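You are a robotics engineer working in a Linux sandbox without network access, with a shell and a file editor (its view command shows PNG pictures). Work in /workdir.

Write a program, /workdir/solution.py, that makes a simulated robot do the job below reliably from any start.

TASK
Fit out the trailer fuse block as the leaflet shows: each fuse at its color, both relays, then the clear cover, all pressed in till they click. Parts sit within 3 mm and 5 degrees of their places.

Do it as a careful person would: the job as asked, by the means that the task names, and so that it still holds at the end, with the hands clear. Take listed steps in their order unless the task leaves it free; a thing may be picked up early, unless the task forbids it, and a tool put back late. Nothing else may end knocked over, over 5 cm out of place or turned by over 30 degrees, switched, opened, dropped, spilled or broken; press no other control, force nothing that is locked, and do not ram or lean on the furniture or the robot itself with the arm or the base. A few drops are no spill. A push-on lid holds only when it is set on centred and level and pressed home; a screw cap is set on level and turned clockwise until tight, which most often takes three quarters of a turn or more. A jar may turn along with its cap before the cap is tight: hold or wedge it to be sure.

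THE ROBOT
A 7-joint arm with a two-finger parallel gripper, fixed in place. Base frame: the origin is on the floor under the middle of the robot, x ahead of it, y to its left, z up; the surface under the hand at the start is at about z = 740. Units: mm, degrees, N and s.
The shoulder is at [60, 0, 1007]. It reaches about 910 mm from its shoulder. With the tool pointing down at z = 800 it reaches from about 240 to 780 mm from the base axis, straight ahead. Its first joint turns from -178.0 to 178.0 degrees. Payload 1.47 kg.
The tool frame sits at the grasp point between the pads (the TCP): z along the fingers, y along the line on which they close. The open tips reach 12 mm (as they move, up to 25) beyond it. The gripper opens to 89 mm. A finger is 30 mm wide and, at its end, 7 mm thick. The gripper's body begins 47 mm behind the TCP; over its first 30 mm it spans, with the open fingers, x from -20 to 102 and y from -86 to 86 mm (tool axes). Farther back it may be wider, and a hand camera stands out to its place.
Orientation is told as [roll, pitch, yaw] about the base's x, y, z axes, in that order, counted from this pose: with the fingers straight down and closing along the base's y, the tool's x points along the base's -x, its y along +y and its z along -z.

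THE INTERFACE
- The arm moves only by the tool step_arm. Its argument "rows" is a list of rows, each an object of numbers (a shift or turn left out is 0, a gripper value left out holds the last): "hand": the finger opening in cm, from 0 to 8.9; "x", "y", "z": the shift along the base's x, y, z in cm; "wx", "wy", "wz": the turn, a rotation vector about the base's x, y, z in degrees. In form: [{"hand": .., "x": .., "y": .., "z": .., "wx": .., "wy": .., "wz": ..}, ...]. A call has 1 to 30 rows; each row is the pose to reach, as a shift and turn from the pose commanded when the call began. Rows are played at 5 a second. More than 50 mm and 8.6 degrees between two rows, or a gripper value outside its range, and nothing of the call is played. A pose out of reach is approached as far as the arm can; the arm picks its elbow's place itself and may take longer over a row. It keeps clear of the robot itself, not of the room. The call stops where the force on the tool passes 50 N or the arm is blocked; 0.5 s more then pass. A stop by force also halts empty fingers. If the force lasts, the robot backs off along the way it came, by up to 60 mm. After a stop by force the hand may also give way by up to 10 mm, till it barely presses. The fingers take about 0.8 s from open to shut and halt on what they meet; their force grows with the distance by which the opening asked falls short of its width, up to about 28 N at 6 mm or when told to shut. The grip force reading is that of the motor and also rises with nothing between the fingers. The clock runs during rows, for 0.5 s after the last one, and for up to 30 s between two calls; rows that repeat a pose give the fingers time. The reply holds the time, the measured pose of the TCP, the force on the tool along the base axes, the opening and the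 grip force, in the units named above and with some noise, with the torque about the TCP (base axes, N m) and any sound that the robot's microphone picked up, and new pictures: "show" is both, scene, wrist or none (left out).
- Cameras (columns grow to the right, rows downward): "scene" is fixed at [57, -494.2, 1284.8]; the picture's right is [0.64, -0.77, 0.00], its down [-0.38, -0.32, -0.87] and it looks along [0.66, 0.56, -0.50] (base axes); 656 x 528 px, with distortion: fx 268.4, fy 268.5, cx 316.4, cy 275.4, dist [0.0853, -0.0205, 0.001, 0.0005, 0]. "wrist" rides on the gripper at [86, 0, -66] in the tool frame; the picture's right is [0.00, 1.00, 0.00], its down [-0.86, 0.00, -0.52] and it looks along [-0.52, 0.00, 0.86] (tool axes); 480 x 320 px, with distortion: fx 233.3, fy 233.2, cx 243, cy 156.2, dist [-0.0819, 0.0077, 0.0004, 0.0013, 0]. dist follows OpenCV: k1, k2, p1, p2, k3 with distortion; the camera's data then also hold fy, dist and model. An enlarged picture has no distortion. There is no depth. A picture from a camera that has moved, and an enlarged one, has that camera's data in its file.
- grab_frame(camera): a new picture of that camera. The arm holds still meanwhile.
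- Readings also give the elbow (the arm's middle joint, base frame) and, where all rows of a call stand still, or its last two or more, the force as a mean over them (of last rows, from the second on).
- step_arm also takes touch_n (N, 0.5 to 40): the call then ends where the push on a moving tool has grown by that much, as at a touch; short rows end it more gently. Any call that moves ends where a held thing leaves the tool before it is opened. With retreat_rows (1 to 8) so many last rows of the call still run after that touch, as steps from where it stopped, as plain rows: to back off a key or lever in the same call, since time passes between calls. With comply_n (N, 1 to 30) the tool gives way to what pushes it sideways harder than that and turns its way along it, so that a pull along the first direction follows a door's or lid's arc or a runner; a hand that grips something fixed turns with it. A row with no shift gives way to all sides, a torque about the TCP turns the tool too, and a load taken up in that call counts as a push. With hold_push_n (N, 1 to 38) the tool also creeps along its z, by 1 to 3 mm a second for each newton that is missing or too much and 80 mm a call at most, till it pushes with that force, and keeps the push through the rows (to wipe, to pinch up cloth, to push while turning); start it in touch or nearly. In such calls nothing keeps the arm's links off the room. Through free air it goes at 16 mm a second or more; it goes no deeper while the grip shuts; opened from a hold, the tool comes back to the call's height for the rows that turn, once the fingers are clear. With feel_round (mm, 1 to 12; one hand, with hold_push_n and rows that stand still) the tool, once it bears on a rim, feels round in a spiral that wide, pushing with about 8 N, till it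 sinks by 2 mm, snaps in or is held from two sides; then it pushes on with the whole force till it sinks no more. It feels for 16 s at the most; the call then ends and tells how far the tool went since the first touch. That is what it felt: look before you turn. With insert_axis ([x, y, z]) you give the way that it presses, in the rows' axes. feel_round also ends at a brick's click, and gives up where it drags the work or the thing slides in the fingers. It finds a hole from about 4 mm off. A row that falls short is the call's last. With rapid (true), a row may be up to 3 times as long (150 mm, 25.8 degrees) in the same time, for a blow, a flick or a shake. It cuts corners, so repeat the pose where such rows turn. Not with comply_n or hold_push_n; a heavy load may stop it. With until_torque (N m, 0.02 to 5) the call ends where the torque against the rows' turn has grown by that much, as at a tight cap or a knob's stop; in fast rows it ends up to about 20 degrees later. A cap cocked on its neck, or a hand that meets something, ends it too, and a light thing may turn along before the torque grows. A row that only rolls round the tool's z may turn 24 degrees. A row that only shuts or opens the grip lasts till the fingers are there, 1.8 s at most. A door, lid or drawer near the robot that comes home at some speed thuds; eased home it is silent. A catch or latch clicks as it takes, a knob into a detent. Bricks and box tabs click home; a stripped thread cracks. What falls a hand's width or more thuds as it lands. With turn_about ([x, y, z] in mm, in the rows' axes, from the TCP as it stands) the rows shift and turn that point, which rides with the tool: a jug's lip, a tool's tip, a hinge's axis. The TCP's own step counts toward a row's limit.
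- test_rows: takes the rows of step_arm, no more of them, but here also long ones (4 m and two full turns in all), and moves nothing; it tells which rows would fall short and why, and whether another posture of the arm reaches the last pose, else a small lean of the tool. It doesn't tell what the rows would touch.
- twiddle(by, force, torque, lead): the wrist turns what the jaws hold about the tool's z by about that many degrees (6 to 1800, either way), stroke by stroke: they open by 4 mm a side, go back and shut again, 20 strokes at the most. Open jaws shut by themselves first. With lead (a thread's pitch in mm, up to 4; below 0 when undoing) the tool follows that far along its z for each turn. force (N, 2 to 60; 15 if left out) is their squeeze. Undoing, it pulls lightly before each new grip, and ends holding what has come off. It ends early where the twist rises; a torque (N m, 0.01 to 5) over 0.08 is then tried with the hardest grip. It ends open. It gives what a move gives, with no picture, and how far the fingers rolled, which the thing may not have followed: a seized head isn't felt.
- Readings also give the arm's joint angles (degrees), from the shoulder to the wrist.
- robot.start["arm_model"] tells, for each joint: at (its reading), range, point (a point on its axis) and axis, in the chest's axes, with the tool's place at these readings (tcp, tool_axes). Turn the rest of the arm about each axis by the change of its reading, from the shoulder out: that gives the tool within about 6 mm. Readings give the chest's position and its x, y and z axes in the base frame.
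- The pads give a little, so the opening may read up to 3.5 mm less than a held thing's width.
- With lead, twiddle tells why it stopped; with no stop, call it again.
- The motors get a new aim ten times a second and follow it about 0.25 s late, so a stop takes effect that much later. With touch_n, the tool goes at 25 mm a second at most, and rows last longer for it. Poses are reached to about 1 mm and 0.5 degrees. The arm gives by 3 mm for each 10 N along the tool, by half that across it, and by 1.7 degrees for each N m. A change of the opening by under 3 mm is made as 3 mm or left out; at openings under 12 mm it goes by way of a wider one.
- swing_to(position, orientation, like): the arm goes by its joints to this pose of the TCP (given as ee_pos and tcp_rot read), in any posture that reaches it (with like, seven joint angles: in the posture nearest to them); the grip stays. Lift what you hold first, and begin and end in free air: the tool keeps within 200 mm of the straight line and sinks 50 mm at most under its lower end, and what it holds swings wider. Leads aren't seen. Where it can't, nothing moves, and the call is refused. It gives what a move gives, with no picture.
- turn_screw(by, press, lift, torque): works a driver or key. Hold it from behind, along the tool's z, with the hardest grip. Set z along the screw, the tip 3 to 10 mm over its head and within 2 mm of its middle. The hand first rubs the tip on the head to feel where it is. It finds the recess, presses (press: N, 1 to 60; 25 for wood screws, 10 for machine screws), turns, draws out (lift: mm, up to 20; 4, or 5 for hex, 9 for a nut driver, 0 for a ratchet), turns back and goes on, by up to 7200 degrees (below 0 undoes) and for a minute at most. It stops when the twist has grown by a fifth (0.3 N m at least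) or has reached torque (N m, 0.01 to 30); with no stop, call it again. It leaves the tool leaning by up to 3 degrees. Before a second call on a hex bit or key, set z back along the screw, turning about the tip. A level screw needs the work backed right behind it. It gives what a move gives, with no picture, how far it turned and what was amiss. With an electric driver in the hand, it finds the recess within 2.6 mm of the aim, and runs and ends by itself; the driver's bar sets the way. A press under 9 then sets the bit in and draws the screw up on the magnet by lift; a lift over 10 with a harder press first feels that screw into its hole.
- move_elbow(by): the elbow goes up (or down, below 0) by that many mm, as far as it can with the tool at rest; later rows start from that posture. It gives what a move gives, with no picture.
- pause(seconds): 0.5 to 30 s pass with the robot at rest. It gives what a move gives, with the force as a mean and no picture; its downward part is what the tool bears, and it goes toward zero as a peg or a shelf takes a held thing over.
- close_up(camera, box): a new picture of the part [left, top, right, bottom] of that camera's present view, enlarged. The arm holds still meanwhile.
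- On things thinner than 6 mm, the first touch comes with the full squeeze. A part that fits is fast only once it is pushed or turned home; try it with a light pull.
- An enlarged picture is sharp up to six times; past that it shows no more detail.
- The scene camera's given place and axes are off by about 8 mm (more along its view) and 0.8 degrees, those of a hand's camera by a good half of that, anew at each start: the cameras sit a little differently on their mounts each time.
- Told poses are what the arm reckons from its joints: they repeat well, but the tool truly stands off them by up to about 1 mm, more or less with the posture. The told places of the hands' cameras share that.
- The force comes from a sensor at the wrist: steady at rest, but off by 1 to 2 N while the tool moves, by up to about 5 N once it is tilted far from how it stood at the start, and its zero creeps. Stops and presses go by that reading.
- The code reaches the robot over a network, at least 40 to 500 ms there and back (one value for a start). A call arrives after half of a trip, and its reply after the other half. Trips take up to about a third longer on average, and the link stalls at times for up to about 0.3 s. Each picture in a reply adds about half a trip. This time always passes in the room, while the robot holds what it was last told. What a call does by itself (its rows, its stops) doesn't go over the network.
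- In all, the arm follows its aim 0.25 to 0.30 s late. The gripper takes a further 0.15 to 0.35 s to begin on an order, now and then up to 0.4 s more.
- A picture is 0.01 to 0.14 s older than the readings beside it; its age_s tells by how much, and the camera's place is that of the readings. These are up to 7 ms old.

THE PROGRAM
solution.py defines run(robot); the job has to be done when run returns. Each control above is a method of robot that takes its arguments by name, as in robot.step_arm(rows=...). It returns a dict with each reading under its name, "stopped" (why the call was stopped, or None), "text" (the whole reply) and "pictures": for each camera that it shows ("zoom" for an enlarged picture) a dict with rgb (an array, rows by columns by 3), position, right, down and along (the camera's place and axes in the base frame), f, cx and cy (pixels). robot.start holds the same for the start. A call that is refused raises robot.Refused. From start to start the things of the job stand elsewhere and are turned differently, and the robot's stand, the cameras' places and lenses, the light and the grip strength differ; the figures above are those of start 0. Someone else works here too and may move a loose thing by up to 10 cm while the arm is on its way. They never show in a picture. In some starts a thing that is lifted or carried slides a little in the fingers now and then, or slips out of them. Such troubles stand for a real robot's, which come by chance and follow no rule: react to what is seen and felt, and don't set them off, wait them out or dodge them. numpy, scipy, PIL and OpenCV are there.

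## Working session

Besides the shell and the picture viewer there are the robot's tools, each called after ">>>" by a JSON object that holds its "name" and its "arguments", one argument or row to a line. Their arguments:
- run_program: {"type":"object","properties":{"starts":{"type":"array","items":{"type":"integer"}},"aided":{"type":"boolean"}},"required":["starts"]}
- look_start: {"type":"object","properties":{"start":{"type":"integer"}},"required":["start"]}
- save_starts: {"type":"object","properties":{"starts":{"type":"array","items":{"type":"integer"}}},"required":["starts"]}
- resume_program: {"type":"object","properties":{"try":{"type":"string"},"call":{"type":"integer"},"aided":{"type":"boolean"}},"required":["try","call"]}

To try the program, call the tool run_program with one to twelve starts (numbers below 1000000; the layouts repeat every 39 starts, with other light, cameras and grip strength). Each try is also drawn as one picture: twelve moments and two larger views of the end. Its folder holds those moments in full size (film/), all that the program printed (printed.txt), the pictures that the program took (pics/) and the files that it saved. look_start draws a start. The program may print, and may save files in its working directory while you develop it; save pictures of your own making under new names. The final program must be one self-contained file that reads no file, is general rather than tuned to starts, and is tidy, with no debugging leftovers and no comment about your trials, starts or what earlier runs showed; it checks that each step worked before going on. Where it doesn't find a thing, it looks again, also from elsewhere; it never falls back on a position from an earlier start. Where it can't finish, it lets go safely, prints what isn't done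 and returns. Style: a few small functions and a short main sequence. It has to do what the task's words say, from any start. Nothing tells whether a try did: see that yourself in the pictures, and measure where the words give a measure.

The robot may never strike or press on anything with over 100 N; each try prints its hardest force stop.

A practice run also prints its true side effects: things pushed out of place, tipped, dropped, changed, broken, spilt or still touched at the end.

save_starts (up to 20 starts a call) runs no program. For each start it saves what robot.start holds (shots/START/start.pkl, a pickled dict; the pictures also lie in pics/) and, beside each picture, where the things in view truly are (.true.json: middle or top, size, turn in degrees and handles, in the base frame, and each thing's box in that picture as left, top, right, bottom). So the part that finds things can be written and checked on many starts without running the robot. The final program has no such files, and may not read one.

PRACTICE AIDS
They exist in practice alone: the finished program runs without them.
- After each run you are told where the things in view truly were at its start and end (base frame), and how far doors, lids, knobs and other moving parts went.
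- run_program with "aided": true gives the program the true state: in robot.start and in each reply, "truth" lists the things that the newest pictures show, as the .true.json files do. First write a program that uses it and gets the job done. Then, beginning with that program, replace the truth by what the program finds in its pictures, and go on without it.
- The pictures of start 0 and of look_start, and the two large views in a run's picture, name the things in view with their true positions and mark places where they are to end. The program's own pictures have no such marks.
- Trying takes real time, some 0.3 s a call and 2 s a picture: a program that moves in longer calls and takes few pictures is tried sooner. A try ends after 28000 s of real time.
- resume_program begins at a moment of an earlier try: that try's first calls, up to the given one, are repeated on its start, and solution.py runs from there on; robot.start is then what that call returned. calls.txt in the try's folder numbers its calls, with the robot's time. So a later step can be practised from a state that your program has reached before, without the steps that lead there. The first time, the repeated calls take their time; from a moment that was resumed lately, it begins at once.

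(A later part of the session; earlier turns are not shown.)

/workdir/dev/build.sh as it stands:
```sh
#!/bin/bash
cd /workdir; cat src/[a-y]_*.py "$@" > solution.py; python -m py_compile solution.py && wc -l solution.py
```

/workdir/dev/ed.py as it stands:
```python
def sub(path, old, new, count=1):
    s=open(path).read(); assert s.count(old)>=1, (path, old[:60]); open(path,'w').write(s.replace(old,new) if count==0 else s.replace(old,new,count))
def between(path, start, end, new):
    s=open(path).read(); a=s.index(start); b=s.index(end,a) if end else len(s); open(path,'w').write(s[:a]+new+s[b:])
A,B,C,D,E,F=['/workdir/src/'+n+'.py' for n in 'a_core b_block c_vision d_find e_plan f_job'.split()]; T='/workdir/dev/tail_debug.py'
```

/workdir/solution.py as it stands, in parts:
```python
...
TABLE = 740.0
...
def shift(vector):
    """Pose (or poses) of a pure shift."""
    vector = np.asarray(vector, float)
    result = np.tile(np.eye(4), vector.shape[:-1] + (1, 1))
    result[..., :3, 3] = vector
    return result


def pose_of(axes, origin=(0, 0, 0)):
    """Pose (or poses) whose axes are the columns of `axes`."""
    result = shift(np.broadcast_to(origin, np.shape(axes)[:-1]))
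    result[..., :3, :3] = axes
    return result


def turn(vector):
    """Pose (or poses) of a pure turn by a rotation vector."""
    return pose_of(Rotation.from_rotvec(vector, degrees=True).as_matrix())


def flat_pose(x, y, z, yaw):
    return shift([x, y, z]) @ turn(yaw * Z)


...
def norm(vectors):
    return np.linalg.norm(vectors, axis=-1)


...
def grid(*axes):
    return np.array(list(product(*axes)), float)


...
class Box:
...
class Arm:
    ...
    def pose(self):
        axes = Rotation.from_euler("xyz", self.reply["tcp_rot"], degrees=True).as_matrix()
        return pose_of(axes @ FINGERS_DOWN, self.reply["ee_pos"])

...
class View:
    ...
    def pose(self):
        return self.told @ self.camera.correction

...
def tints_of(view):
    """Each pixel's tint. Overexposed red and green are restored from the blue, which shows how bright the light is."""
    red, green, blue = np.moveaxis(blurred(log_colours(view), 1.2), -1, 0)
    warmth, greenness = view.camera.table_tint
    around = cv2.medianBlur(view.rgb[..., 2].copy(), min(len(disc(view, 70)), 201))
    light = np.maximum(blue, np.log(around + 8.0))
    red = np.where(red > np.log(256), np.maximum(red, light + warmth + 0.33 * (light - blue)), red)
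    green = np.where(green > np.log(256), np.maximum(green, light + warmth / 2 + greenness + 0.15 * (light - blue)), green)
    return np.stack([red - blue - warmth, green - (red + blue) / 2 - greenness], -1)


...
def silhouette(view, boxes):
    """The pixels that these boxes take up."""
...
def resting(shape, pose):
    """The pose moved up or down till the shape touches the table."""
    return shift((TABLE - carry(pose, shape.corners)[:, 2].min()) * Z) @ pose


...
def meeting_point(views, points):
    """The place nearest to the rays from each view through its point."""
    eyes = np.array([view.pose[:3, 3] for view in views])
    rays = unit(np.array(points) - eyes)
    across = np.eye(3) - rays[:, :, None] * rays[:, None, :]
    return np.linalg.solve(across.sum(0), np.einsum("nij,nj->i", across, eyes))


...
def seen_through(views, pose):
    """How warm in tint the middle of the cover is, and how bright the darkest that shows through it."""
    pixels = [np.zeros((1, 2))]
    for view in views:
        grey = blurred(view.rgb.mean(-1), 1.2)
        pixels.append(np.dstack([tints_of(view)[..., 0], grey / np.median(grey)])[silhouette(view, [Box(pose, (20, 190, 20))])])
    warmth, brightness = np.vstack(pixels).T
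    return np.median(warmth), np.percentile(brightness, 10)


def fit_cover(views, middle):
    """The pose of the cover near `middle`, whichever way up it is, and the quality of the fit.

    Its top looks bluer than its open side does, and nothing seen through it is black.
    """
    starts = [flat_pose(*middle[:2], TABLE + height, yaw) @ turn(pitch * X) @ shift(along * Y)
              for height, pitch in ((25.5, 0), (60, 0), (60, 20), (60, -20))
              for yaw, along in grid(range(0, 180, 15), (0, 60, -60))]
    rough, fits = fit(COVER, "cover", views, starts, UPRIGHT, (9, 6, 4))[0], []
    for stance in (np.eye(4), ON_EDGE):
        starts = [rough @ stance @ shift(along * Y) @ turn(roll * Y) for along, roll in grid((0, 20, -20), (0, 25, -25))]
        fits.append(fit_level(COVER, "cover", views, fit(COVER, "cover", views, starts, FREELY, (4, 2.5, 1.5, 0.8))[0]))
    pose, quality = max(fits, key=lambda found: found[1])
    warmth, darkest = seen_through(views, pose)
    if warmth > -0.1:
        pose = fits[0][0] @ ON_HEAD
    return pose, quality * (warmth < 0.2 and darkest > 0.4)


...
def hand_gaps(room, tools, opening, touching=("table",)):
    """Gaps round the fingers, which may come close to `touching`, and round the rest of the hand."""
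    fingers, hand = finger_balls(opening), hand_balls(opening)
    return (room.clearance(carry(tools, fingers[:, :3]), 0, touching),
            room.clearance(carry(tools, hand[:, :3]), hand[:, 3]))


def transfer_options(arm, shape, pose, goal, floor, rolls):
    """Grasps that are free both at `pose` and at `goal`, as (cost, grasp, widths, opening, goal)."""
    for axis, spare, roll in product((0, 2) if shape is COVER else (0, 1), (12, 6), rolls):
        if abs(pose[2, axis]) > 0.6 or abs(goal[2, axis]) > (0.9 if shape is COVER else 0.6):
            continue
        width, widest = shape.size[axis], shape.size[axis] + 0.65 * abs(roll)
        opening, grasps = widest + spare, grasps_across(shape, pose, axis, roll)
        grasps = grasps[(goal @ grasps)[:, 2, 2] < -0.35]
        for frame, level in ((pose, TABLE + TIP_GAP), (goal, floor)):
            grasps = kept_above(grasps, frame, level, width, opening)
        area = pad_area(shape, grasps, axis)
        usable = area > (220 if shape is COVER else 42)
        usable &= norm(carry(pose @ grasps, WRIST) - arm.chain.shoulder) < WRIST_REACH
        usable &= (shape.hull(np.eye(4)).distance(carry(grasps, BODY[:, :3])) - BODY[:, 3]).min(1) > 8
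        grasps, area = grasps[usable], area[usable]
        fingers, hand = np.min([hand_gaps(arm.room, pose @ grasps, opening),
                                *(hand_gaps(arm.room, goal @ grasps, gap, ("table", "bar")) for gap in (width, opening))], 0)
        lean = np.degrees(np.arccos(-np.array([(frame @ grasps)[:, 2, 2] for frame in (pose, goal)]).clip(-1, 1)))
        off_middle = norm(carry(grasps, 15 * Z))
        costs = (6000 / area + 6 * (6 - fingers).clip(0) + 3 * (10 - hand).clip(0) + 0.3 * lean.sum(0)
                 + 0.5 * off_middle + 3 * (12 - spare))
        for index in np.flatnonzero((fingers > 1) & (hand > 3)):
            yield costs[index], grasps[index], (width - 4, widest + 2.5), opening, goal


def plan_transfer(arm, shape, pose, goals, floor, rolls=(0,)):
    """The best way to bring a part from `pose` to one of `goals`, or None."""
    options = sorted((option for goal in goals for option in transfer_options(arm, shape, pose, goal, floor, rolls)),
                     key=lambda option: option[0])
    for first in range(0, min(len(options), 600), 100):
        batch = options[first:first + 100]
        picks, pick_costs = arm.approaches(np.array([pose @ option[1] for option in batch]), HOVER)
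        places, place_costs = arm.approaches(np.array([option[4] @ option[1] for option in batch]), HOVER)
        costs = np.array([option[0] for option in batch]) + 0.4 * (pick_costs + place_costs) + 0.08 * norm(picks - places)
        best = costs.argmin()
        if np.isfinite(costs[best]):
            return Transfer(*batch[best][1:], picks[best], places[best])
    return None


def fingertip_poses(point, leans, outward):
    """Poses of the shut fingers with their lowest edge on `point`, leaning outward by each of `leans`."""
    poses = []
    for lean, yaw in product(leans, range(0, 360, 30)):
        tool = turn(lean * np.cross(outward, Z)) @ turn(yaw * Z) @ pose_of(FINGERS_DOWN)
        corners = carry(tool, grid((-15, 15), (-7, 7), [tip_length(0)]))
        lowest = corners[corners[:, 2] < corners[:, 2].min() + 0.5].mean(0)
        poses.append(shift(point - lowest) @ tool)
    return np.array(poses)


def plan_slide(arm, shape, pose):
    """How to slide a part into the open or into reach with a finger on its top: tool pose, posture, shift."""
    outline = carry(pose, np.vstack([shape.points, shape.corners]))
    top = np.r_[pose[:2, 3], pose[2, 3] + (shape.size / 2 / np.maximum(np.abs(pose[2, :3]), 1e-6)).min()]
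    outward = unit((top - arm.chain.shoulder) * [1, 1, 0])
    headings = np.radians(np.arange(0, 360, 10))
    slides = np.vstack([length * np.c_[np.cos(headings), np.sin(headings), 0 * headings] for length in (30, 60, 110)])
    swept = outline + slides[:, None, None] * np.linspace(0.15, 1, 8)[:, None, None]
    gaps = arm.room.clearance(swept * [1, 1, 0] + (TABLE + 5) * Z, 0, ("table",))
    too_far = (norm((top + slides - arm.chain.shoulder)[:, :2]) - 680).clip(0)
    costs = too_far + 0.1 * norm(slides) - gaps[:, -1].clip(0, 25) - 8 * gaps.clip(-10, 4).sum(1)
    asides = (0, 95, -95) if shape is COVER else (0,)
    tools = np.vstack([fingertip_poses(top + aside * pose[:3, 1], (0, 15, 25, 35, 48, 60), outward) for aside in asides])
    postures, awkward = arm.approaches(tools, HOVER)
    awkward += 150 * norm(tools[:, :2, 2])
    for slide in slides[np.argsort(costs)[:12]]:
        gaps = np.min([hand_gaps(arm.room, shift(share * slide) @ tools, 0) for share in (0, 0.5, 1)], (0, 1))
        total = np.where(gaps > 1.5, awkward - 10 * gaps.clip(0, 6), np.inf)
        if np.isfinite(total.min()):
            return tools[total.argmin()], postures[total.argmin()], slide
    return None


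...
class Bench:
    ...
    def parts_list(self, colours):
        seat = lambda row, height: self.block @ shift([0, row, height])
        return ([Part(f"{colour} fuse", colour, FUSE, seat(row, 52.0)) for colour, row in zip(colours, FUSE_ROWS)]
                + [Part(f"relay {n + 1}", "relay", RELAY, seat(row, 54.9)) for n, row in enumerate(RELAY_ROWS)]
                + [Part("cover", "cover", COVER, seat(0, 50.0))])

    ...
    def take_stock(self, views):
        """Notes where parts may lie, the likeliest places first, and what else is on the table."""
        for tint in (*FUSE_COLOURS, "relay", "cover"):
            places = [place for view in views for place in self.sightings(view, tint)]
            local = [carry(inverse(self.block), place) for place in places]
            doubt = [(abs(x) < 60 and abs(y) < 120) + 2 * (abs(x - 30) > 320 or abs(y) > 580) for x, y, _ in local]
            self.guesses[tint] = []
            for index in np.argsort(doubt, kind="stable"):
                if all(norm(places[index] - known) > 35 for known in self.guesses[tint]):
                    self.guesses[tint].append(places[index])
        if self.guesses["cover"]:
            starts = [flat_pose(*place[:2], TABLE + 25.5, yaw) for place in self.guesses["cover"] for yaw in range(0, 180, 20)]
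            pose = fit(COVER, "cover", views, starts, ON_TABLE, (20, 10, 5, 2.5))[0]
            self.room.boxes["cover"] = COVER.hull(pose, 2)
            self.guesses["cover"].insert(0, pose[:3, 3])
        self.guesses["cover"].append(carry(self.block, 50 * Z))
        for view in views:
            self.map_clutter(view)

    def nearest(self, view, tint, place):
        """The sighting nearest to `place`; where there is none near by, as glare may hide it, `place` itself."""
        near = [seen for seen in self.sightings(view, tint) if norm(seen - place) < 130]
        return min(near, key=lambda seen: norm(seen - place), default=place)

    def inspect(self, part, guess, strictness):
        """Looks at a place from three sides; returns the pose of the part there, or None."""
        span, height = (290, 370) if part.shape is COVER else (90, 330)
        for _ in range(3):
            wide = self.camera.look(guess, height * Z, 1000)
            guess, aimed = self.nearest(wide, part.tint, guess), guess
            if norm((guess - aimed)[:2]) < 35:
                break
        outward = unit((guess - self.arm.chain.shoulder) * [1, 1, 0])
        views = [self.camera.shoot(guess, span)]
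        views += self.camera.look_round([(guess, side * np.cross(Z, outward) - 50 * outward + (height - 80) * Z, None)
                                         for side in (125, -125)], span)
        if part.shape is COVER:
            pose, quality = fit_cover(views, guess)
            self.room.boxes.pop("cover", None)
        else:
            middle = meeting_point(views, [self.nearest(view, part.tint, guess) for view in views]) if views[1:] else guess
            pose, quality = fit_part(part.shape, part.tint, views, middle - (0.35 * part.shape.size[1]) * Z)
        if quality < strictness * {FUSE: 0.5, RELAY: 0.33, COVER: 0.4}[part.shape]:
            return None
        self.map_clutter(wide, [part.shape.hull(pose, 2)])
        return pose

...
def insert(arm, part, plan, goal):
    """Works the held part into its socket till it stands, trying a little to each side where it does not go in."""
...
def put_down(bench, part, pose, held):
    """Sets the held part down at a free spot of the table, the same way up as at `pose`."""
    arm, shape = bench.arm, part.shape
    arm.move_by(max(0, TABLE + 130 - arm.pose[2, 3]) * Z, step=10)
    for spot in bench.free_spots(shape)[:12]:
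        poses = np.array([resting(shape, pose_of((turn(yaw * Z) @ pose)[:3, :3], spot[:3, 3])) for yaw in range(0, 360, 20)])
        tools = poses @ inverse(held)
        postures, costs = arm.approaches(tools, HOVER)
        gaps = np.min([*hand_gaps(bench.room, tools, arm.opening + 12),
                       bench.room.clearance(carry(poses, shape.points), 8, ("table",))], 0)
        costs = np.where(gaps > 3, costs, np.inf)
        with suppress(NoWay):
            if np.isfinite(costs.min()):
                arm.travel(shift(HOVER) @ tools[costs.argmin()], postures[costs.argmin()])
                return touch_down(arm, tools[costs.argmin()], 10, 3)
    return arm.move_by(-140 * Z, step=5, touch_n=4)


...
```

View /workdir/runs/047_start56/film.png

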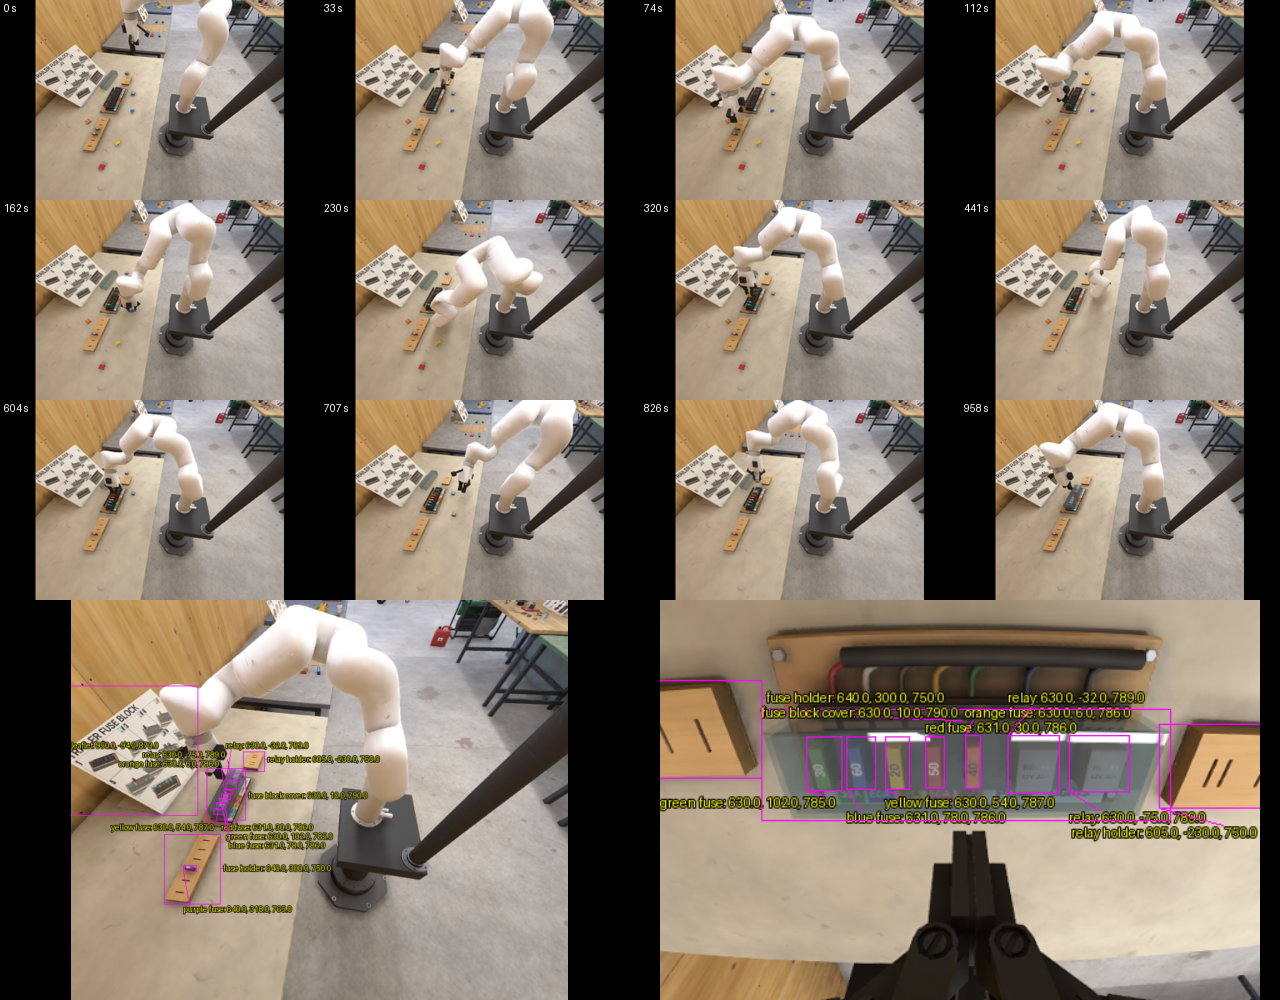

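```bash
cd /workdir && grep -h "^END" runs/04[0-5]_*/log.txt | cut -c1-330; python - <<'EOF'
import sys; sys.path.insert(0,'/workdir/dev')
from ed import *
sub(C,'''    red = np.where(red > np.log(256), np.maximum(red, light + warmth + 0.33 * (light - blue)), red)
    green = np.where(green > np.log(256), np.maximum(green, light + warmth / 2 + greenness + 0.15 * (light - blue)), green)
''','''    full_red, full_green = light + warmth + 0.33 * (light - blue), light + warmth / 2 + greenness + 0.15 * (light - blue)
    red, green = (np.where(seen > np.log(256), np.maximum(seen, full), seen)
                  for seen, full in ((red, full_red), (green, full_green)))
''')
sub(C,'''    full_red, full_green = light + warmth + 0.33 * (light - blue), light + warmth / 2 + greenness + 0.15 * (light - blue)
''','''    full_red = light + warmth + 0.33 * (light - blue)
    full_green = light + warmth / 2 + greenness + 0.15 * (light - blue)
''')
sub(D,'''        pixels.append(np.dstack([tints_of(view)[..., 0], grey / np.median(grey)])[silhouette(view, [Box(pose, (20, 190, 20))])])
''','''        middle = silhouette(view, [Box(pose, (20, 190, 20))])
        pixels.append(np.dstack([tints_of(view)[..., 0], grey / np.median(grey)])[middle])
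''')
sub(D,'''        starts = [rough @ stance @ shift(along * Y) @ turn(roll * Y) for along, roll in grid((0, 20, -20), (0, 25, -25))]
''','''        starts = [rough @ stance @ shift(along * Y) @ turn(roll * Y)
                  for along, roll in grid((0, 20, -20), (0, 25, -25))]
''')
sub(E,'''        fingers, hand = np.min([hand_gaps(arm.room, pose @ grasps, opening),
                                *(hand_gaps(arm.room, goal @ grasps, gap, ("table", "bar")) for gap in (width, opening))], 0)
''','''        at_goal = [hand_gaps(arm.room, goal @ grasps, gap, ("table", "bar")) for gap in (width, opening)]
        fingers, hand = np.min([hand_gaps(arm.room, pose @ grasps, opening), *at_goal], 0)
''')
sub(E,'''        costs = np.array([option[0] for option in batch]) + 0.4 * (pick_costs + place_costs) + 0.08 * norm(picks - places)
''','''        costs = [option[0] for option in batch] + 0.4 * (pick_costs + place_costs) + 0.08 * norm(picks - places)
''')
sub(E,'''    tools = np.vstack([fingertip_poses(top + aside * pose[:3, 1], (0, 15, 25, 35, 48, 60), outward) for aside in asides])
''','''    tools = np.vstack([fingertip_poses(top + aside * pose[:3, 1], outward) for aside in asides])
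''')
sub(E,'''def fingertip_poses(point, leans, outward):
    """Poses of the shut fingers with their lowest edge on `point`, leaning outward by each of `leans`."""
    poses = []
    for lean, yaw in product(leans, range(0, 360, 30)):
''','''def fingertip_poses(point, outward):
    """Poses of the shut fingers with their lowest edge on `point`, upright or leaning outward."""
    poses = []
    for lean, yaw in product((0, 15, 25, 35, 48, 60), range(0, 360, 30)):
''')
sub(F,'''            starts = [flat_pose(*place[:2], TABLE + 25.5, yaw) for place in self.guesses["cover"] for yaw in range(0, 180, 20)]
''','''            starts = [flat_pose(*place[:2], TABLE + 25.5, yaw)
                      for place, yaw in product(self.guesses["cover"], range(0, 180, 20))]
''')
sub(F,'''            middle = meeting_point(views, [self.nearest(view, part.tint, guess) for view in views]) if views[1:] else guess
''','''            places = [self.nearest(view, part.tint, guess) for view in views]
            middle = meeting_point(views, places) if len(views) > 1 else guess
''')
sub(F,'''        poses = np.array([resting(shape, pose_of((turn(yaw * Z) @ pose)[:3, :3], spot[:3, 3])) for yaw in range(0, 360, 20)])
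''','''        poses = np.array([resting(shape, pose_of((turn(yaw * Z) @ pose)[:3, :3], spot[:3, 3]))
                          for yaw in range(0, 360, 20)])
''')
sub(F,'''        seat = lambda row, height: self.block @ shift([0, row, height])
        return''','''        def seat(row, height):
            return self.block @ shift([0, row, height])

        return''')
EOF
awk 'length > 120 {print FILENAME": "FNR": "length}' src/*.py; dev/build.sh dev/tail_debug.py; python -m pyflakes solution.py 2>/dev/null | head
```

```text
END red fu:[0, 20, 45],t0 yellow:[0, 44, 46],t1 green:[0, 92, 45],t0 orange:[0, -4, 45],t0 blue f:[0, 68, 46],t0 relay:[0, -85, 49],t1 relay:[0, -42, 49],t1 fuse b:[0, 0, 50],t0
END red fu:[1, 20, 46],t1 yellow:[1, 44, 46],t0 green:[1, 92, 45],t0 orange:[2, -4, 46],t0 blue f:[2, 68, 46],t0 relay:[1, -42, 49],t0 relay:[1, -85, 49],t0 fuse b:[1, 0, 50],t0
END red fu:[1, 20, 45],t0 yellow:[1, 44, 45],t0 green:[1, 92, 46],t0 orange:[2, -4, 46],t0 blue f:[1, 68, 45],t0 relay:[1, -85, 49],t1 relay:[1, -42, 49],t1 fuse b:[1, 0, 50],t0
END red fu:[1, 20, 45],t0 yellow:[1, 44, 46],t0 green:[1, 92, 46],t0 orange:[1, -4, 46],t0 blue f:[1, 68, 46],t1 relay:[1, -42, 49],t0 relay:[1, -85, 49],t0 fuse b:[1, 0, 50],t0
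1515 solution.py
```

>>> {"name": "run_program", "arguments": {
  "starts": [57,64,65,66,68,69,72,73,74,75,76,77]
}}

```text
start 57: the program ran to its end; ended at 1103 s after 577 calls; force stops 2, the hardest at 50 N; side effects: none; picture: runs/048_start57/film.png
truly, at the start (base frame, mm): red fuse middle [559.0, 135.0, 765.0], turned 90.0 degrees; yellow fuse middle [688.0, 40.0, 744.0], turned -94.0 degrees; green fuse middle [458.0, -31.0, 744.0], turned -160.0 degrees; orange fuse middle [661.0, -59.0, 744.0], turned 163.0 degrees; blue fuse middle [400.0, -172.0, 744.0], turned -144.0 degrees; relay middle [452.0, -348.0, 752.0], turned -27.0 degrees; relay middle [395.0, -435.0, 752.0], turned -144.0 degrees; fuse block cover middle [655.0, -516.0, 765.0], turned -83.0 degrees; relay holder middle [555.0, -480.0, 750.0], turned -90.0 degrees; fuse holder middle [590.0, 50.0, 750.0], turned -90.0 degrees
truly, at the end (base frame, mm): red fuse middle [580.0, -220.0, 785.0], turned 90.0 degrees; yellow fuse middle [580.0, -196.0, 785.0], turned -90.0 degrees; green fuse middle [580.0, -148.0, 786.0], turned -90.0 degrees; orange fuse middle [580.0, -244.0, 785.0], turned -90.0 degrees; blue fuse middle [580.0, -172.0, 785.0], turned -90.0 degrees; relay middle [580.0, -282.0, 789.0], turned -90.0 degrees; relay middle [580.0, -325.0, 789.0], turned -90.0 degrees; fuse block cover middle [580.0, -240.0, 790.0], turned -90.0 degrees; leaflet middle [841.0, -263.0, 873.0], turned -83.0 degrees; relay holder middle [555.0, -480.0, 750.0], turned -90.0 degrees; fuse holder middle [589.0, 48.0, 750.0], turned -91.0 degrees; purple fuse middle [591.0, 65.0, 765.0], turned -91.0 degrees
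The fuse block is fitted out.

start 64: the program ran to its end; ended at 898 s after 562 calls; force stops 0; side effects: none; picture: runs/048_start64/film.png
truly, at the start (base frame, mm): red fuse middle [751.0, 177.0, 744.0], turned 37.0 degrees; yellow fuse middle [650.0, 217.0, 744.0], turned 7.0 degrees; green fuse middle [494.0, 191.0, 744.0], turned 115.0 degrees; orange fuse middle [351.0, -11.0, 744.0], turned -88.0 degrees; blue fuse middle [426.0, -75.0, 744.0], turned 147.0 degrees; relay middle [417.0, -269.0, 752.0], turned 60.0 degrees; relay middle [316.0, -378.0, 752.0], turned 150.0 degrees; fuse block cover middle [577.0, -561.0, 765.0], turned 1.0 degrees; purple fuse middle [558.0, 197.0, 765.0], turned -94.0 degrees; fuse holder middle [557.0, 180.0, 750.0], turned -94.0 degrees; leaflet middle [778.0, -176.0, 873.0], turned -105.0 degrees
truly, at the end (base frame, mm): red fuse middle [530.0, -120.0, 785.0], turned -90.0 degrees; yellow fuse middle [531.0, -96.0, 786.0], turned -90.0 degrees; green fuse middle [531.0, -48.0, 786.0], turned 90.0 degrees; orange fuse middle [530.0, -144.0, 786.0], turned -90.0 degrees; blue fuse middle [530.0, -72.0, 785.0], turned -90.0 degrees; relay middle [531.0, -182.0, 789.0], turned -90.0 degrees; relay middle [531.0, -225.0, 789.0], turned -90.0 degrees; fuse block cover middle [530.0, -140.0, 790.0], turned 90.0 degrees; leaflet middle [778.0, -176.0, 873.0], turned -105.0 degrees; relay holder middle [505.0, -380.0, 750.0], turned -90.0 degrees; fuse holder middle [557.0, 180.0, 750.0], turned -94.0 degrees; purple fuse middle [558.0, 197.0, 765.0], turned -94.0 degrees
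green fuse: no free way found
blue fuse: the fingers stand 0 mm apart
The fuse block is fitted out.

start 65: the program ran to its end; ended at 998 s after 516 calls; force stops 2, the hardest at 65 N; side effects: none; picture: runs/048_start65/film.png
truly, at the start (base frame, mm): red fuse middle [495.0, 411.0, 744.0], turned -20.0 degrees; yellow fuse middle [454.0, 300.0, 744.0], turned -140.0 degrees; green fuse middle [412.0, 108.0, 744.0], turned -47.0 degrees; orange fuse middle [321.0, 81.0, 744.0], turned -41.0 degrees; blue fuse middle [473.0, 191.0, 744.0], turned -2.0 degrees; relay middle [396.0, -209.0, 768.0], turned -98.0 degrees; relay middle [423.0, -375.0, 752.0], turned 67.0 degrees; fuse block cover middle [564.0, -373.0, 765.0], turned -96.0 degrees; purple fuse middle [540.0, 218.0, 765.0], turned -90.0 degrees; fuse holder middle [540.0, 200.0, 750.0], turned -90.0 degrees; leaflet middle [744.0, 36.0, 873.0], turned -86.0 degrees
truly, at the end (base frame, mm): red fuse middle [531.0, -70.0, 786.0], turned -90.0 degrees; yellow fuse middle [530.0, -46.0, 786.0], turned -90.0 degrees; green fuse middle [531.0, 2.0, 786.0], turned -90.0 degrees; orange fuse middle [531.0, -94.0, 786.0], turned -90.0 degrees; blue fuse middle [531.0, -22.0, 786.0], turned -90.0 degrees; relay middle [530.0, -175.0, 790.0], turned -90.0 degrees; relay middle [530.0, -132.0, 789.0], turned 90.0 degrees; fuse block cover middle [530.0, -90.0, 790.0], turned -90.0 degrees; relay holder middle [392.0, -234.0, 750.0], turned -98.0 degrees; leaflet middle [744.0, 36.0, 873.0], turned -86.0 degrees; fuse holder middle [540.0, 200.0, 750.0], turned -90.0 degrees; purple fuse middle [540.0, 218.0, 765.0], turned -90.0 degrees
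The fuse block is fitted out.

start 66: the program ran to its end; ended at 1013 s after 614 calls; force stops 1, the hardest at 50 N; side effects: none; picture: runs/048_start66/film.png
truly, at the start (base frame, mm): red fuse middle [653.0, 197.0, 744.0], turned -153.0 degrees; yellow fuse middle [441.0, 163.0, 744.0], turned -118.0 degrees; green fuse middle [413.0, -87.0, 744.0], turned 177.0 degrees; orange fuse middle [484.0, 32.0, 744.0], turned -163.0 degrees; blue fuse middle [626.0, -70.0, 744.0], turned 92.0 degrees; relay middle [379.0, -361.0, 752.0], turned -124.0 degrees; relay middle [505.0, -573.0, 752.0], turned -5.0 degrees; fuse block cover middle [622.0, -552.0, 765.0], turned 106.0 degrees; purple fuse middle [540.0, 68.0, 765.0], turned -90.0 degrees; fuse holder middle [540.0, 50.0, 750.0], turned -90.0 degrees
truly, at the end (base frame, mm): red fuse middle [530.0, -220.0, 785.0], turned -90.0 degrees; yellow fuse middle [530.0, -196.0, 785.0], turned -90.0 degrees; green fuse middle [530.0, -148.0, 785.0], turned -90.0 degrees; orange fuse middle [530.0, -244.0, 785.0], turned -90.0 degrees; blue fuse middle [530.0, -172.0, 786.0], turned -90.0 degrees; relay middle [531.0, -325.0, 789.0], turned -90.0 degrees; relay middle [530.0, -282.0, 789.0], turned -90.0 degrees; fuse block cover middle [530.0, -240.0, 790.0], turned 90.0 degrees; leaflet middle [781.0, -181.0, 873.0], turned -88.0 degrees; relay holder middle [505.0, -480.0, 750.0], turned -90.0 degrees; fuse holder middle [540.0, 50.0, 750.0], turned -90.0 degrees; purple fuse middle [540.0, 68.0, 765.0], turned -90.0 degrees
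The fuse block is fitted out.

start 68: the program ran to its end; ended at 1093 s after 607 calls; force stops 3, the hardest at 50 N; side effects: none; picture: runs/048_start68/film.png
truly, at the start (base frame, mm): red fuse middle [346.0, 37.0, 744.0], turned 20.0 degrees; yellow fuse middle [530.0, -2.0, 744.0], turned -165.0 degrees; green fuse middle [636.0, -34.0, 765.0], turned -79.0 degrees; orange fuse middle [339.0, -133.0, 744.0], turned 127.0 degrees; blue fuse middle [444.0, -132.0, 744.0], turned -144.0 degrees; relay middle [538.0, -492.0, 752.0], turned 143.0 degrees; relay middle [418.0, -466.0, 752.0], turned 19.0 degrees; fuse block cover middle [681.0, -465.0, 765.0], turned -90.0 degrees; purple fuse middle [630.0, 0.0, 765.0], turned -79.0 degrees; fuse holder middle [633.0, -17.0, 750.0], turned -79.0 degrees
truly, at the end (base frame, mm): red fuse middle [530.0, -270.0, 785.0], turned -90.0 degrees; yellow fuse middle [530.0, -246.0, 785.0], turned -90.0 degrees; green fuse middle [530.0, -198.0, 786.0], turned -90.0 degrees; orange fuse middle [530.0, -294.0, 786.0], turned -90.0 degrees; blue fuse middle [530.0, -222.0, 786.0], turned -90.0 degrees; relay middle [530.0, -332.0, 790.0], turned -90.0 degrees; relay middle [530.0, -375.0, 789.0], turned 90.0 degrees; fuse block cover middle [530.0, -290.0, 790.0], turned -90.0 degrees; relay holder middle [520.0, -573.0, 750.0], turned -84.0 degrees; fuse holder middle [633.0, -17.0, 750.0], turned -79.0 degrees; leaflet middle [858.0, -293.0, 873.0], turned -80.0 degrees; purple fuse middle [630.0, 0.0, 765.0], turned -79.0 degrees
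yellow fuse: the held thing left the tool; the commanded pose is now the measured one
yellow fuse: it did not click home
relay 1: the held thing left the tool; the commanded pose is now the measured one
relay 1: stopped in row 10: the held thing left the tool; the commanded pose is now the measured one
The fuse block is fitted out.

start 69: the program ran to its end; ended at 1023 s after 586 calls; force stops 1, the hardest at 50 N; side effects: none; picture: runs/048_start69/film.png
truly, at the start (base frame, mm): red fuse middle [353.0, 69.0, 744.0], turned 110.0 degrees; yellow fuse middle [427.0, -18.0, 744.0], turned 145.0 degrees; green fuse middle [431.0, -132.0, 744.0], turned 113.0 degrees; orange fuse middle [587.0, -149.0, 750.0], turned 89.0 degrees; blue fuse middle [418.0, -195.0, 744.0], turned 139.0 degrees; relay middle [501.0, -441.0, 756.0], turned -91.0 degrees; relay middle [417.0, -547.0, 752.0], turned -164.0 degrees; fuse block cover middle [630.0, -522.0, 765.0], turned 72.0 degrees; purple fuse middle [540.0, 18.0, 765.0], turned -90.0 degrees; fuse holder middle [540.0, 0.0, 750.0], turned -90.0 degrees
truly, at the end (base frame, mm): red fuse middle [531.0, -270.0, 786.0], turned -90.0 degrees; yellow fuse middle [531.0, -246.0, 786.0], turned -90.0 degrees; green fuse middle [530.0, -198.0, 786.0], turned 90.0 degrees; orange fuse middle [530.0, -294.0, 786.0], turned -90.0 degrees; blue fuse middle [530.0, -222.0, 786.0], turned -90.0 degrees; relay middle [530.0, -332.0, 789.0], turned 90.0 degrees; relay middle [530.0, -375.0, 789.0], turned 90.0 degrees; fuse block cover middle [530.0, -290.0, 790.0], turned 90.0 degrees; relay holder middle [505.0, -530.0, 750.0], turned -90.0 degrees; leaflet middle [837.0, -273.0, 873.0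], turned -94.0 degrees; fuse holder middle [540.0, 0.0, 750.0], turned -90.0 degrees
relay 1: something lies in its way
The fuse block is fitted out.

start 72: the program ran to its end; ended at 1227 s after 764 calls; force stops 1, the hardest at 50 N; side effects: none; picture: runs/048_start72/film.png
truly, at the start (base frame, mm): red fuse middle [486.0, 452.0, 744.0], turned 18.0 degrees; yellow fuse middle [526.0, 544.0, 744.0], turned 170.0 degrees; green fuse middle [604.0, 415.0, 744.0], turned 124.0 degrees; orange fuse middle [493.0, 236.0, 744.0], turned -74.0 degrees; blue fuse middle [599.0, 333.0, 744.0], turned -28.0 degrees; relay middle [517.0, -39.0, 752.0], turned -65.0 degrees; relay middle [643.0, -198.0, 752.0], turned 86.0 degrees; fuse block cover middle [825.0, -62.0, 765.0], turned -107.0 degrees; relay holder middle [655.0, -80.0, 750.0], turned -90.0 degrees
truly, at the end (base frame, mm): red fuse middle [680.0, 180.0, 786.0], turned -90.0 degrees; yellow fuse middle [680.0, 204.0, 785.0], turned 90.0 degrees; green fuse middle [680.0, 252.0, 786.0], turned -90.0 degrees; orange fuse middle [680.0, 156.0, 785.0], turned -90.0 degrees; blue fuse middle [680.0, 228.0, 785.0], turned -90.0 degrees; relay middle [680.0, 75.0, 789.0], turned -90.0 degrees; relay middle [680.0, 118.0, 789.0], turned -90.0 degrees; fuse block cover middle [680.0, 160.0, 790.0], turned -90.0 degrees; leaflet middle [877.0, 300.0, 873.0], turned -82.0 degrees; relay holder middle [655.0, -80.0, 750.0], turned -90.0 degrees; fuse holder middle [690.0, 450.0, 750.0], turned -90.0 degrees; purple fuse middle [690.0, 468.0, 765.0], turned -90.0 degrees
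blue fuse: stopped in row 12: the held thing left the tool; the commanded pose is now the measured one
yellow fuse: the held thing left the tool; the commanded pose is now the measured one
yellow fuse: the held thing left the tool; the commanded pose is now the measured one
cover: stopped in row 9: the held thing left the tool; the commanded pose is now the measured one
The fuse block is fitted out.

start 73: the program ran to its end; ended at 974 s after 561 calls; force stops 1, the hardest at 50 N; side effects: none; picture: runs/048_start73/film.png
truly, at the start (base frame, mm): red fuse middle [674.0, 363.0, 744.0], turned 37.0 degrees; yellow fuse middle [650.0, 430.0, 744.0], turned 170.0 degrees; green fuse middle [386.0, 145.0, 744.0], turned -155.0 degrees; orange fuse middle [343.0, 269.0, 744.0], turned -26.0 degrees; blue fuse middle [456.0, 206.0, 744.0], turned 174.0 degrees; relay middle [335.0, -177.0, 752.0], turned 167.0 degrees; relay middle [451.0, -135.0, 752.0], turned 24.0 degrees; fuse block cover middle [665.0, -356.0, 765.0], turned -70.0 degrees; purple fuse middle [540.0, 318.0, 765.0], turned -90.0 degrees; fuse holder middle [540.0, 300.0, 750.0], turned -90.0 degrees
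truly, at the end (base frame, mm): red fuse middle [531.0, 30.0, 786.0], turned -90.0 degrees; yellow fuse middle [531.0, 54.0, 786.0], turned -90.0 degrees; green fuse middle [531.0, 102.0, 786.0], turned 90.0 degrees; orange fuse middle [531.0, 6.0, 785.0], turned -90.0 degrees; blue fuse middle [531.0, 78.0, 786.0], turned -90.0 degrees; relay middle [530.0, -75.0, 789.0], turned -90.0 degrees; relay middle [530.0, -32.0, 789.0], turned -90.0 degrees; fuse block cover middle [530.0, 10.0, 790.0], turned -90.0 degrees; relay holder middle [505.0, -230.0, 750.0], turned -90.0 degrees; leaflet middle [844.0, 61.0, 873.0], turned -69.0 degrees; fuse holder middle [540.0, 300.0, 750.0], turned -90.0 degrees; purple fuse middle [540.0, 318.0, 765.0], turned -90.0 degrees
green fuse: the fingers stand 0 mm apart
The fuse block is fitted out.

start 74: the program ran to its end; ended at 1090 s after 609 calls; force stops 0; side effects: none; picture: runs/048_start74/film.png
truly, at the start (base frame, mm): red fuse middle [411.0, 201.0, 744.0], turned -38.0 degrees; yellow fuse middle [494.0, 243.0, 744.0], turned 63.0 degrees; green fuse middle [524.0, 86.0, 744.0], turned -67.0 degrees; orange fuse middle [473.0, 21.0, 744.0], turned 155.0 degrees; blue fuse middle [440.0, 10.0, 744.0], turned -106.0 degrees; relay middle [446.0, -293.0, 752.0], turned -150.0 degrees; relay middle [383.0, -327.0, 752.0], turned -31.0 degrees; fuse block cover middle [644.0, -406.0, 765.0], turned -91.0 degrees; purple fuse middle [590.0, 168.0, 765.0], turned -90.0 degrees; fuse holder middle [590.0, 150.0, 750.0], turned -90.0 degrees
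truly, at the end (base frame, mm): red fuse middle [581.0, -120.0, 786.0], turned -90.0 degrees; yellow fuse middle [580.0, -96.0, 785.0], turned -90.0 degrees; green fuse middle [581.0, -48.0, 786.0], turned -90.0 degrees; orange fuse middle [581.0, -144.0, 786.0], turned -90.0 degrees; blue fuse middle [581.0, -72.0, 786.0], turned -90.0 degrees; relay middle [581.0, -182.0, 789.0], turned -90.0 degrees; relay middle [580.0, -225.0, 789.0], turned -90.0 degrees; fuse block cover middle [580.0, -140.0, 790.0], turned -90.0 degrees; leaflet middle [837.0, -138.0, 873.0], turned -93.0 degrees; relay holder middle [555.0, -380.0, 750.0], turned -90.0 degrees; fuse holder middle [590.0, 150.0, 750.0], turned -90.0 degrees; purple fuse middle [590.0, 168.0, 765.0], turned -90.0 degrees
The fuse block is fitted out.

start 75: the program ran to its end; ended at 1186 s after 643 calls; force stops 0; side effects: none; picture: runs/048_start75/film.png
truly, at the start (base frame, mm): red fuse middle [655.0, 251.0, 765.0], turned -96.0 degrees; yellow fuse middle [389.0, 78.0, 744.0], turned -3.0 degrees; green fuse middle [393.0, 9.0, 744.0], turned 56.0 degrees; orange fuse middle [517.0, 62.0, 744.0], turned 85.0 degrees; blue fuse middle [636.0, 77.0, 765.0], turned -96.0 degrees; relay middle [468.0, -308.0, 752.0], turned -99.0 degrees; relay middle [461.0, -375.0, 752.0], turned -38.0 degrees; fuse block cover middle [570.0, -557.0, 765.0], turned -160.0 degrees; purple fuse middle [647.0, 181.0, 765.0], turned -96.0 degrees; fuse holder middle [645.0, 164.0, 750.0], turned -96.0 degrees
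truly, at the end (base frame, mm): red fuse middle [580.0, -120.0, 785.0], turned -90.0 degrees; yellow fuse middle [580.0, -96.0, 786.0], turned -90.0 degrees; green fuse middle [580.0, -48.0, 786.0], turned 90.0 degrees; orange fuse middle [580.0, -144.0, 785.0], turned -90.0 degrees; blue fuse middle [580.0, -72.0, 785.0], turned -90.0 degrees; relay middle [580.0, -182.0, 789.0], turned -90.0 degrees; relay middle [580.0, -225.0, 789.0], turned -90.0 degrees; fuse block cover middle [580.0, -140.0, 790.0], turned -90.0 degrees; leaflet middle [829.0, -34.0, 873.0], turned -95.0 degrees; relay holder middle [555.0, -380.0, 750.0], turned -90.0 degrees; fuse holder middle [645.0, 164.0, 750.0], turned -96.0 degrees; purple fuse middle [647.0, 181.0, 765.0], turned -96.0 degrees
green fuse: the held thing left the tool; the commanded pose is now the measured one
green fuse: it is no longer where it was
yellow fuse: the held thing left the tool; the commanded pose is now the measured one
orange fuse: the held thing left the tool; the commanded pose is now the measured one
relay 2: it did not click home
The fuse block is fitted out.

start 76: the program ran to its end; ended at 901 s after 562 calls; force stops 0; side effects: none; picture: runs/048_start76/film.png
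truly, at the start (base frame, mm): red fuse middle [564.0, 208.0, 744.0], turned -17.0 degrees; yellow fuse middle [819.0, 194.0, 744.0], turned -47.0 degrees; green fuse middle [712.0, 163.0, 744.0], turned 124.0 degrees; orange fuse middle [537.0, 10.0, 744.0], turned -92.0 degrees; blue fuse middle [636.0, -32.0, 744.0], turned -115.0 degrees; relay middle [512.0, -293.0, 752.0], turned -156.0 degrees; relay middle [511.0, -464.0, 752.0], turned -32.0 degrees; fuse block cover middle [736.0, -473.0, 765.0], turned -79.0 degrees; purple fuse middle [640.0, 118.0, 765.0], turned -90.0 degrees
truly, at the end (base frame, mm): red fuse middle [631.0, -170.0, 786.0], turned -90.0 degrees; yellow fuse middle [631.0, -146.0, 786.0], turned -90.0 degrees; green fuse middle [631.0, -98.0, 786.0], turned 90.0 degrees; orange fuse middle [631.0, -194.0, 786.0], turned -90.0 degrees; blue fuse middle [630.0, -122.0, 786.0], turned -90.0 degrees; relay middle [630.0, -232.0, 789.0], turned -90.0 degrees; relay middle [630.0, -275.0, 789.0], turned -90.0 degrees; fuse block cover middle [630.0, -190.0, 790.0], turned -90.0 degrees; relay holder middle [605.0, -430.0, 750.0], turned -90.0 degrees; leaflet middle [950.0, -175.0, 873.0], turned -80.0 degrees; fuse holder middle [642.0, 106.0, 750.0], turned -88.0 degrees; purple fuse middle [641.0, 124.0, 765.0], turned -88.0 degrees
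The fuse block is fitted out.

start 77: the program ran to its end; ended at 1007 s after 608 calls; force stops 2, the hardest at 50 N; side effects: none; picture: runs/048_start77/film.png
truly, at the start (base frame, mm): red fuse middle [457.0, 348.0, 744.0], turned 115.0 degrees; yellow fuse middle [561.0, 300.0, 744.0], turned 127.0 degrees; green fuse middle [434.0, 135.0, 744.0], turned 54.0 degrees; orange fuse middle [625.0, 132.0, 744.0], turned -118.0 degrees; blue fuse middle [404.0, 53.0, 744.0], turned -44.0 degrees; relay middle [588.0, -383.0, 752.0], turned 80.0 degrees; relay middle [393.0, -446.0, 752.0], turned 81.0 degrees; fuse block cover middle [666.0, -530.0, 765.0], turned 34.0 degrees; relay holder middle [505.0, -380.0, 750.0], turned -90.0 degrees
truly, at the end (base frame, mm): red fuse middle [531.0, -120.0, 786.0], turned -90.0 degrees; yellow fuse middle [531.0, -96.0, 786.0], turned -90.0 degrees; green fuse middle [530.0, -48.0, 785.0], turned -90.0 degrees; orange fuse middle [530.0, -144.0, 785.0], turned -90.0 degrees; blue fuse middle [531.0, -72.0, 786.0], turned -90.0 degrees; relay middle [530.0, -182.0, 789.0], turned -90.0 degrees; relay middle [530.0, -225.0, 789.0], turned -90.0 degrees; fuse block cover middle [530.0, -140.0, 790.0], turned 90.0 degrees; leaflet middle [774.0, -23.0, 873.0], turned -93.0 degrees; relay holder middle [505.0, -380.0, 750.0], turned -90.0 degrees; fuse holder middle [540.0, 150.0, 750.0], turned -90.0 degrees; purple fuse middle [540.0, 168.0, 765.0], turned -90.0 degrees
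cover: the fingers stand 28 mm apart
The fuse block is fitted out.
```

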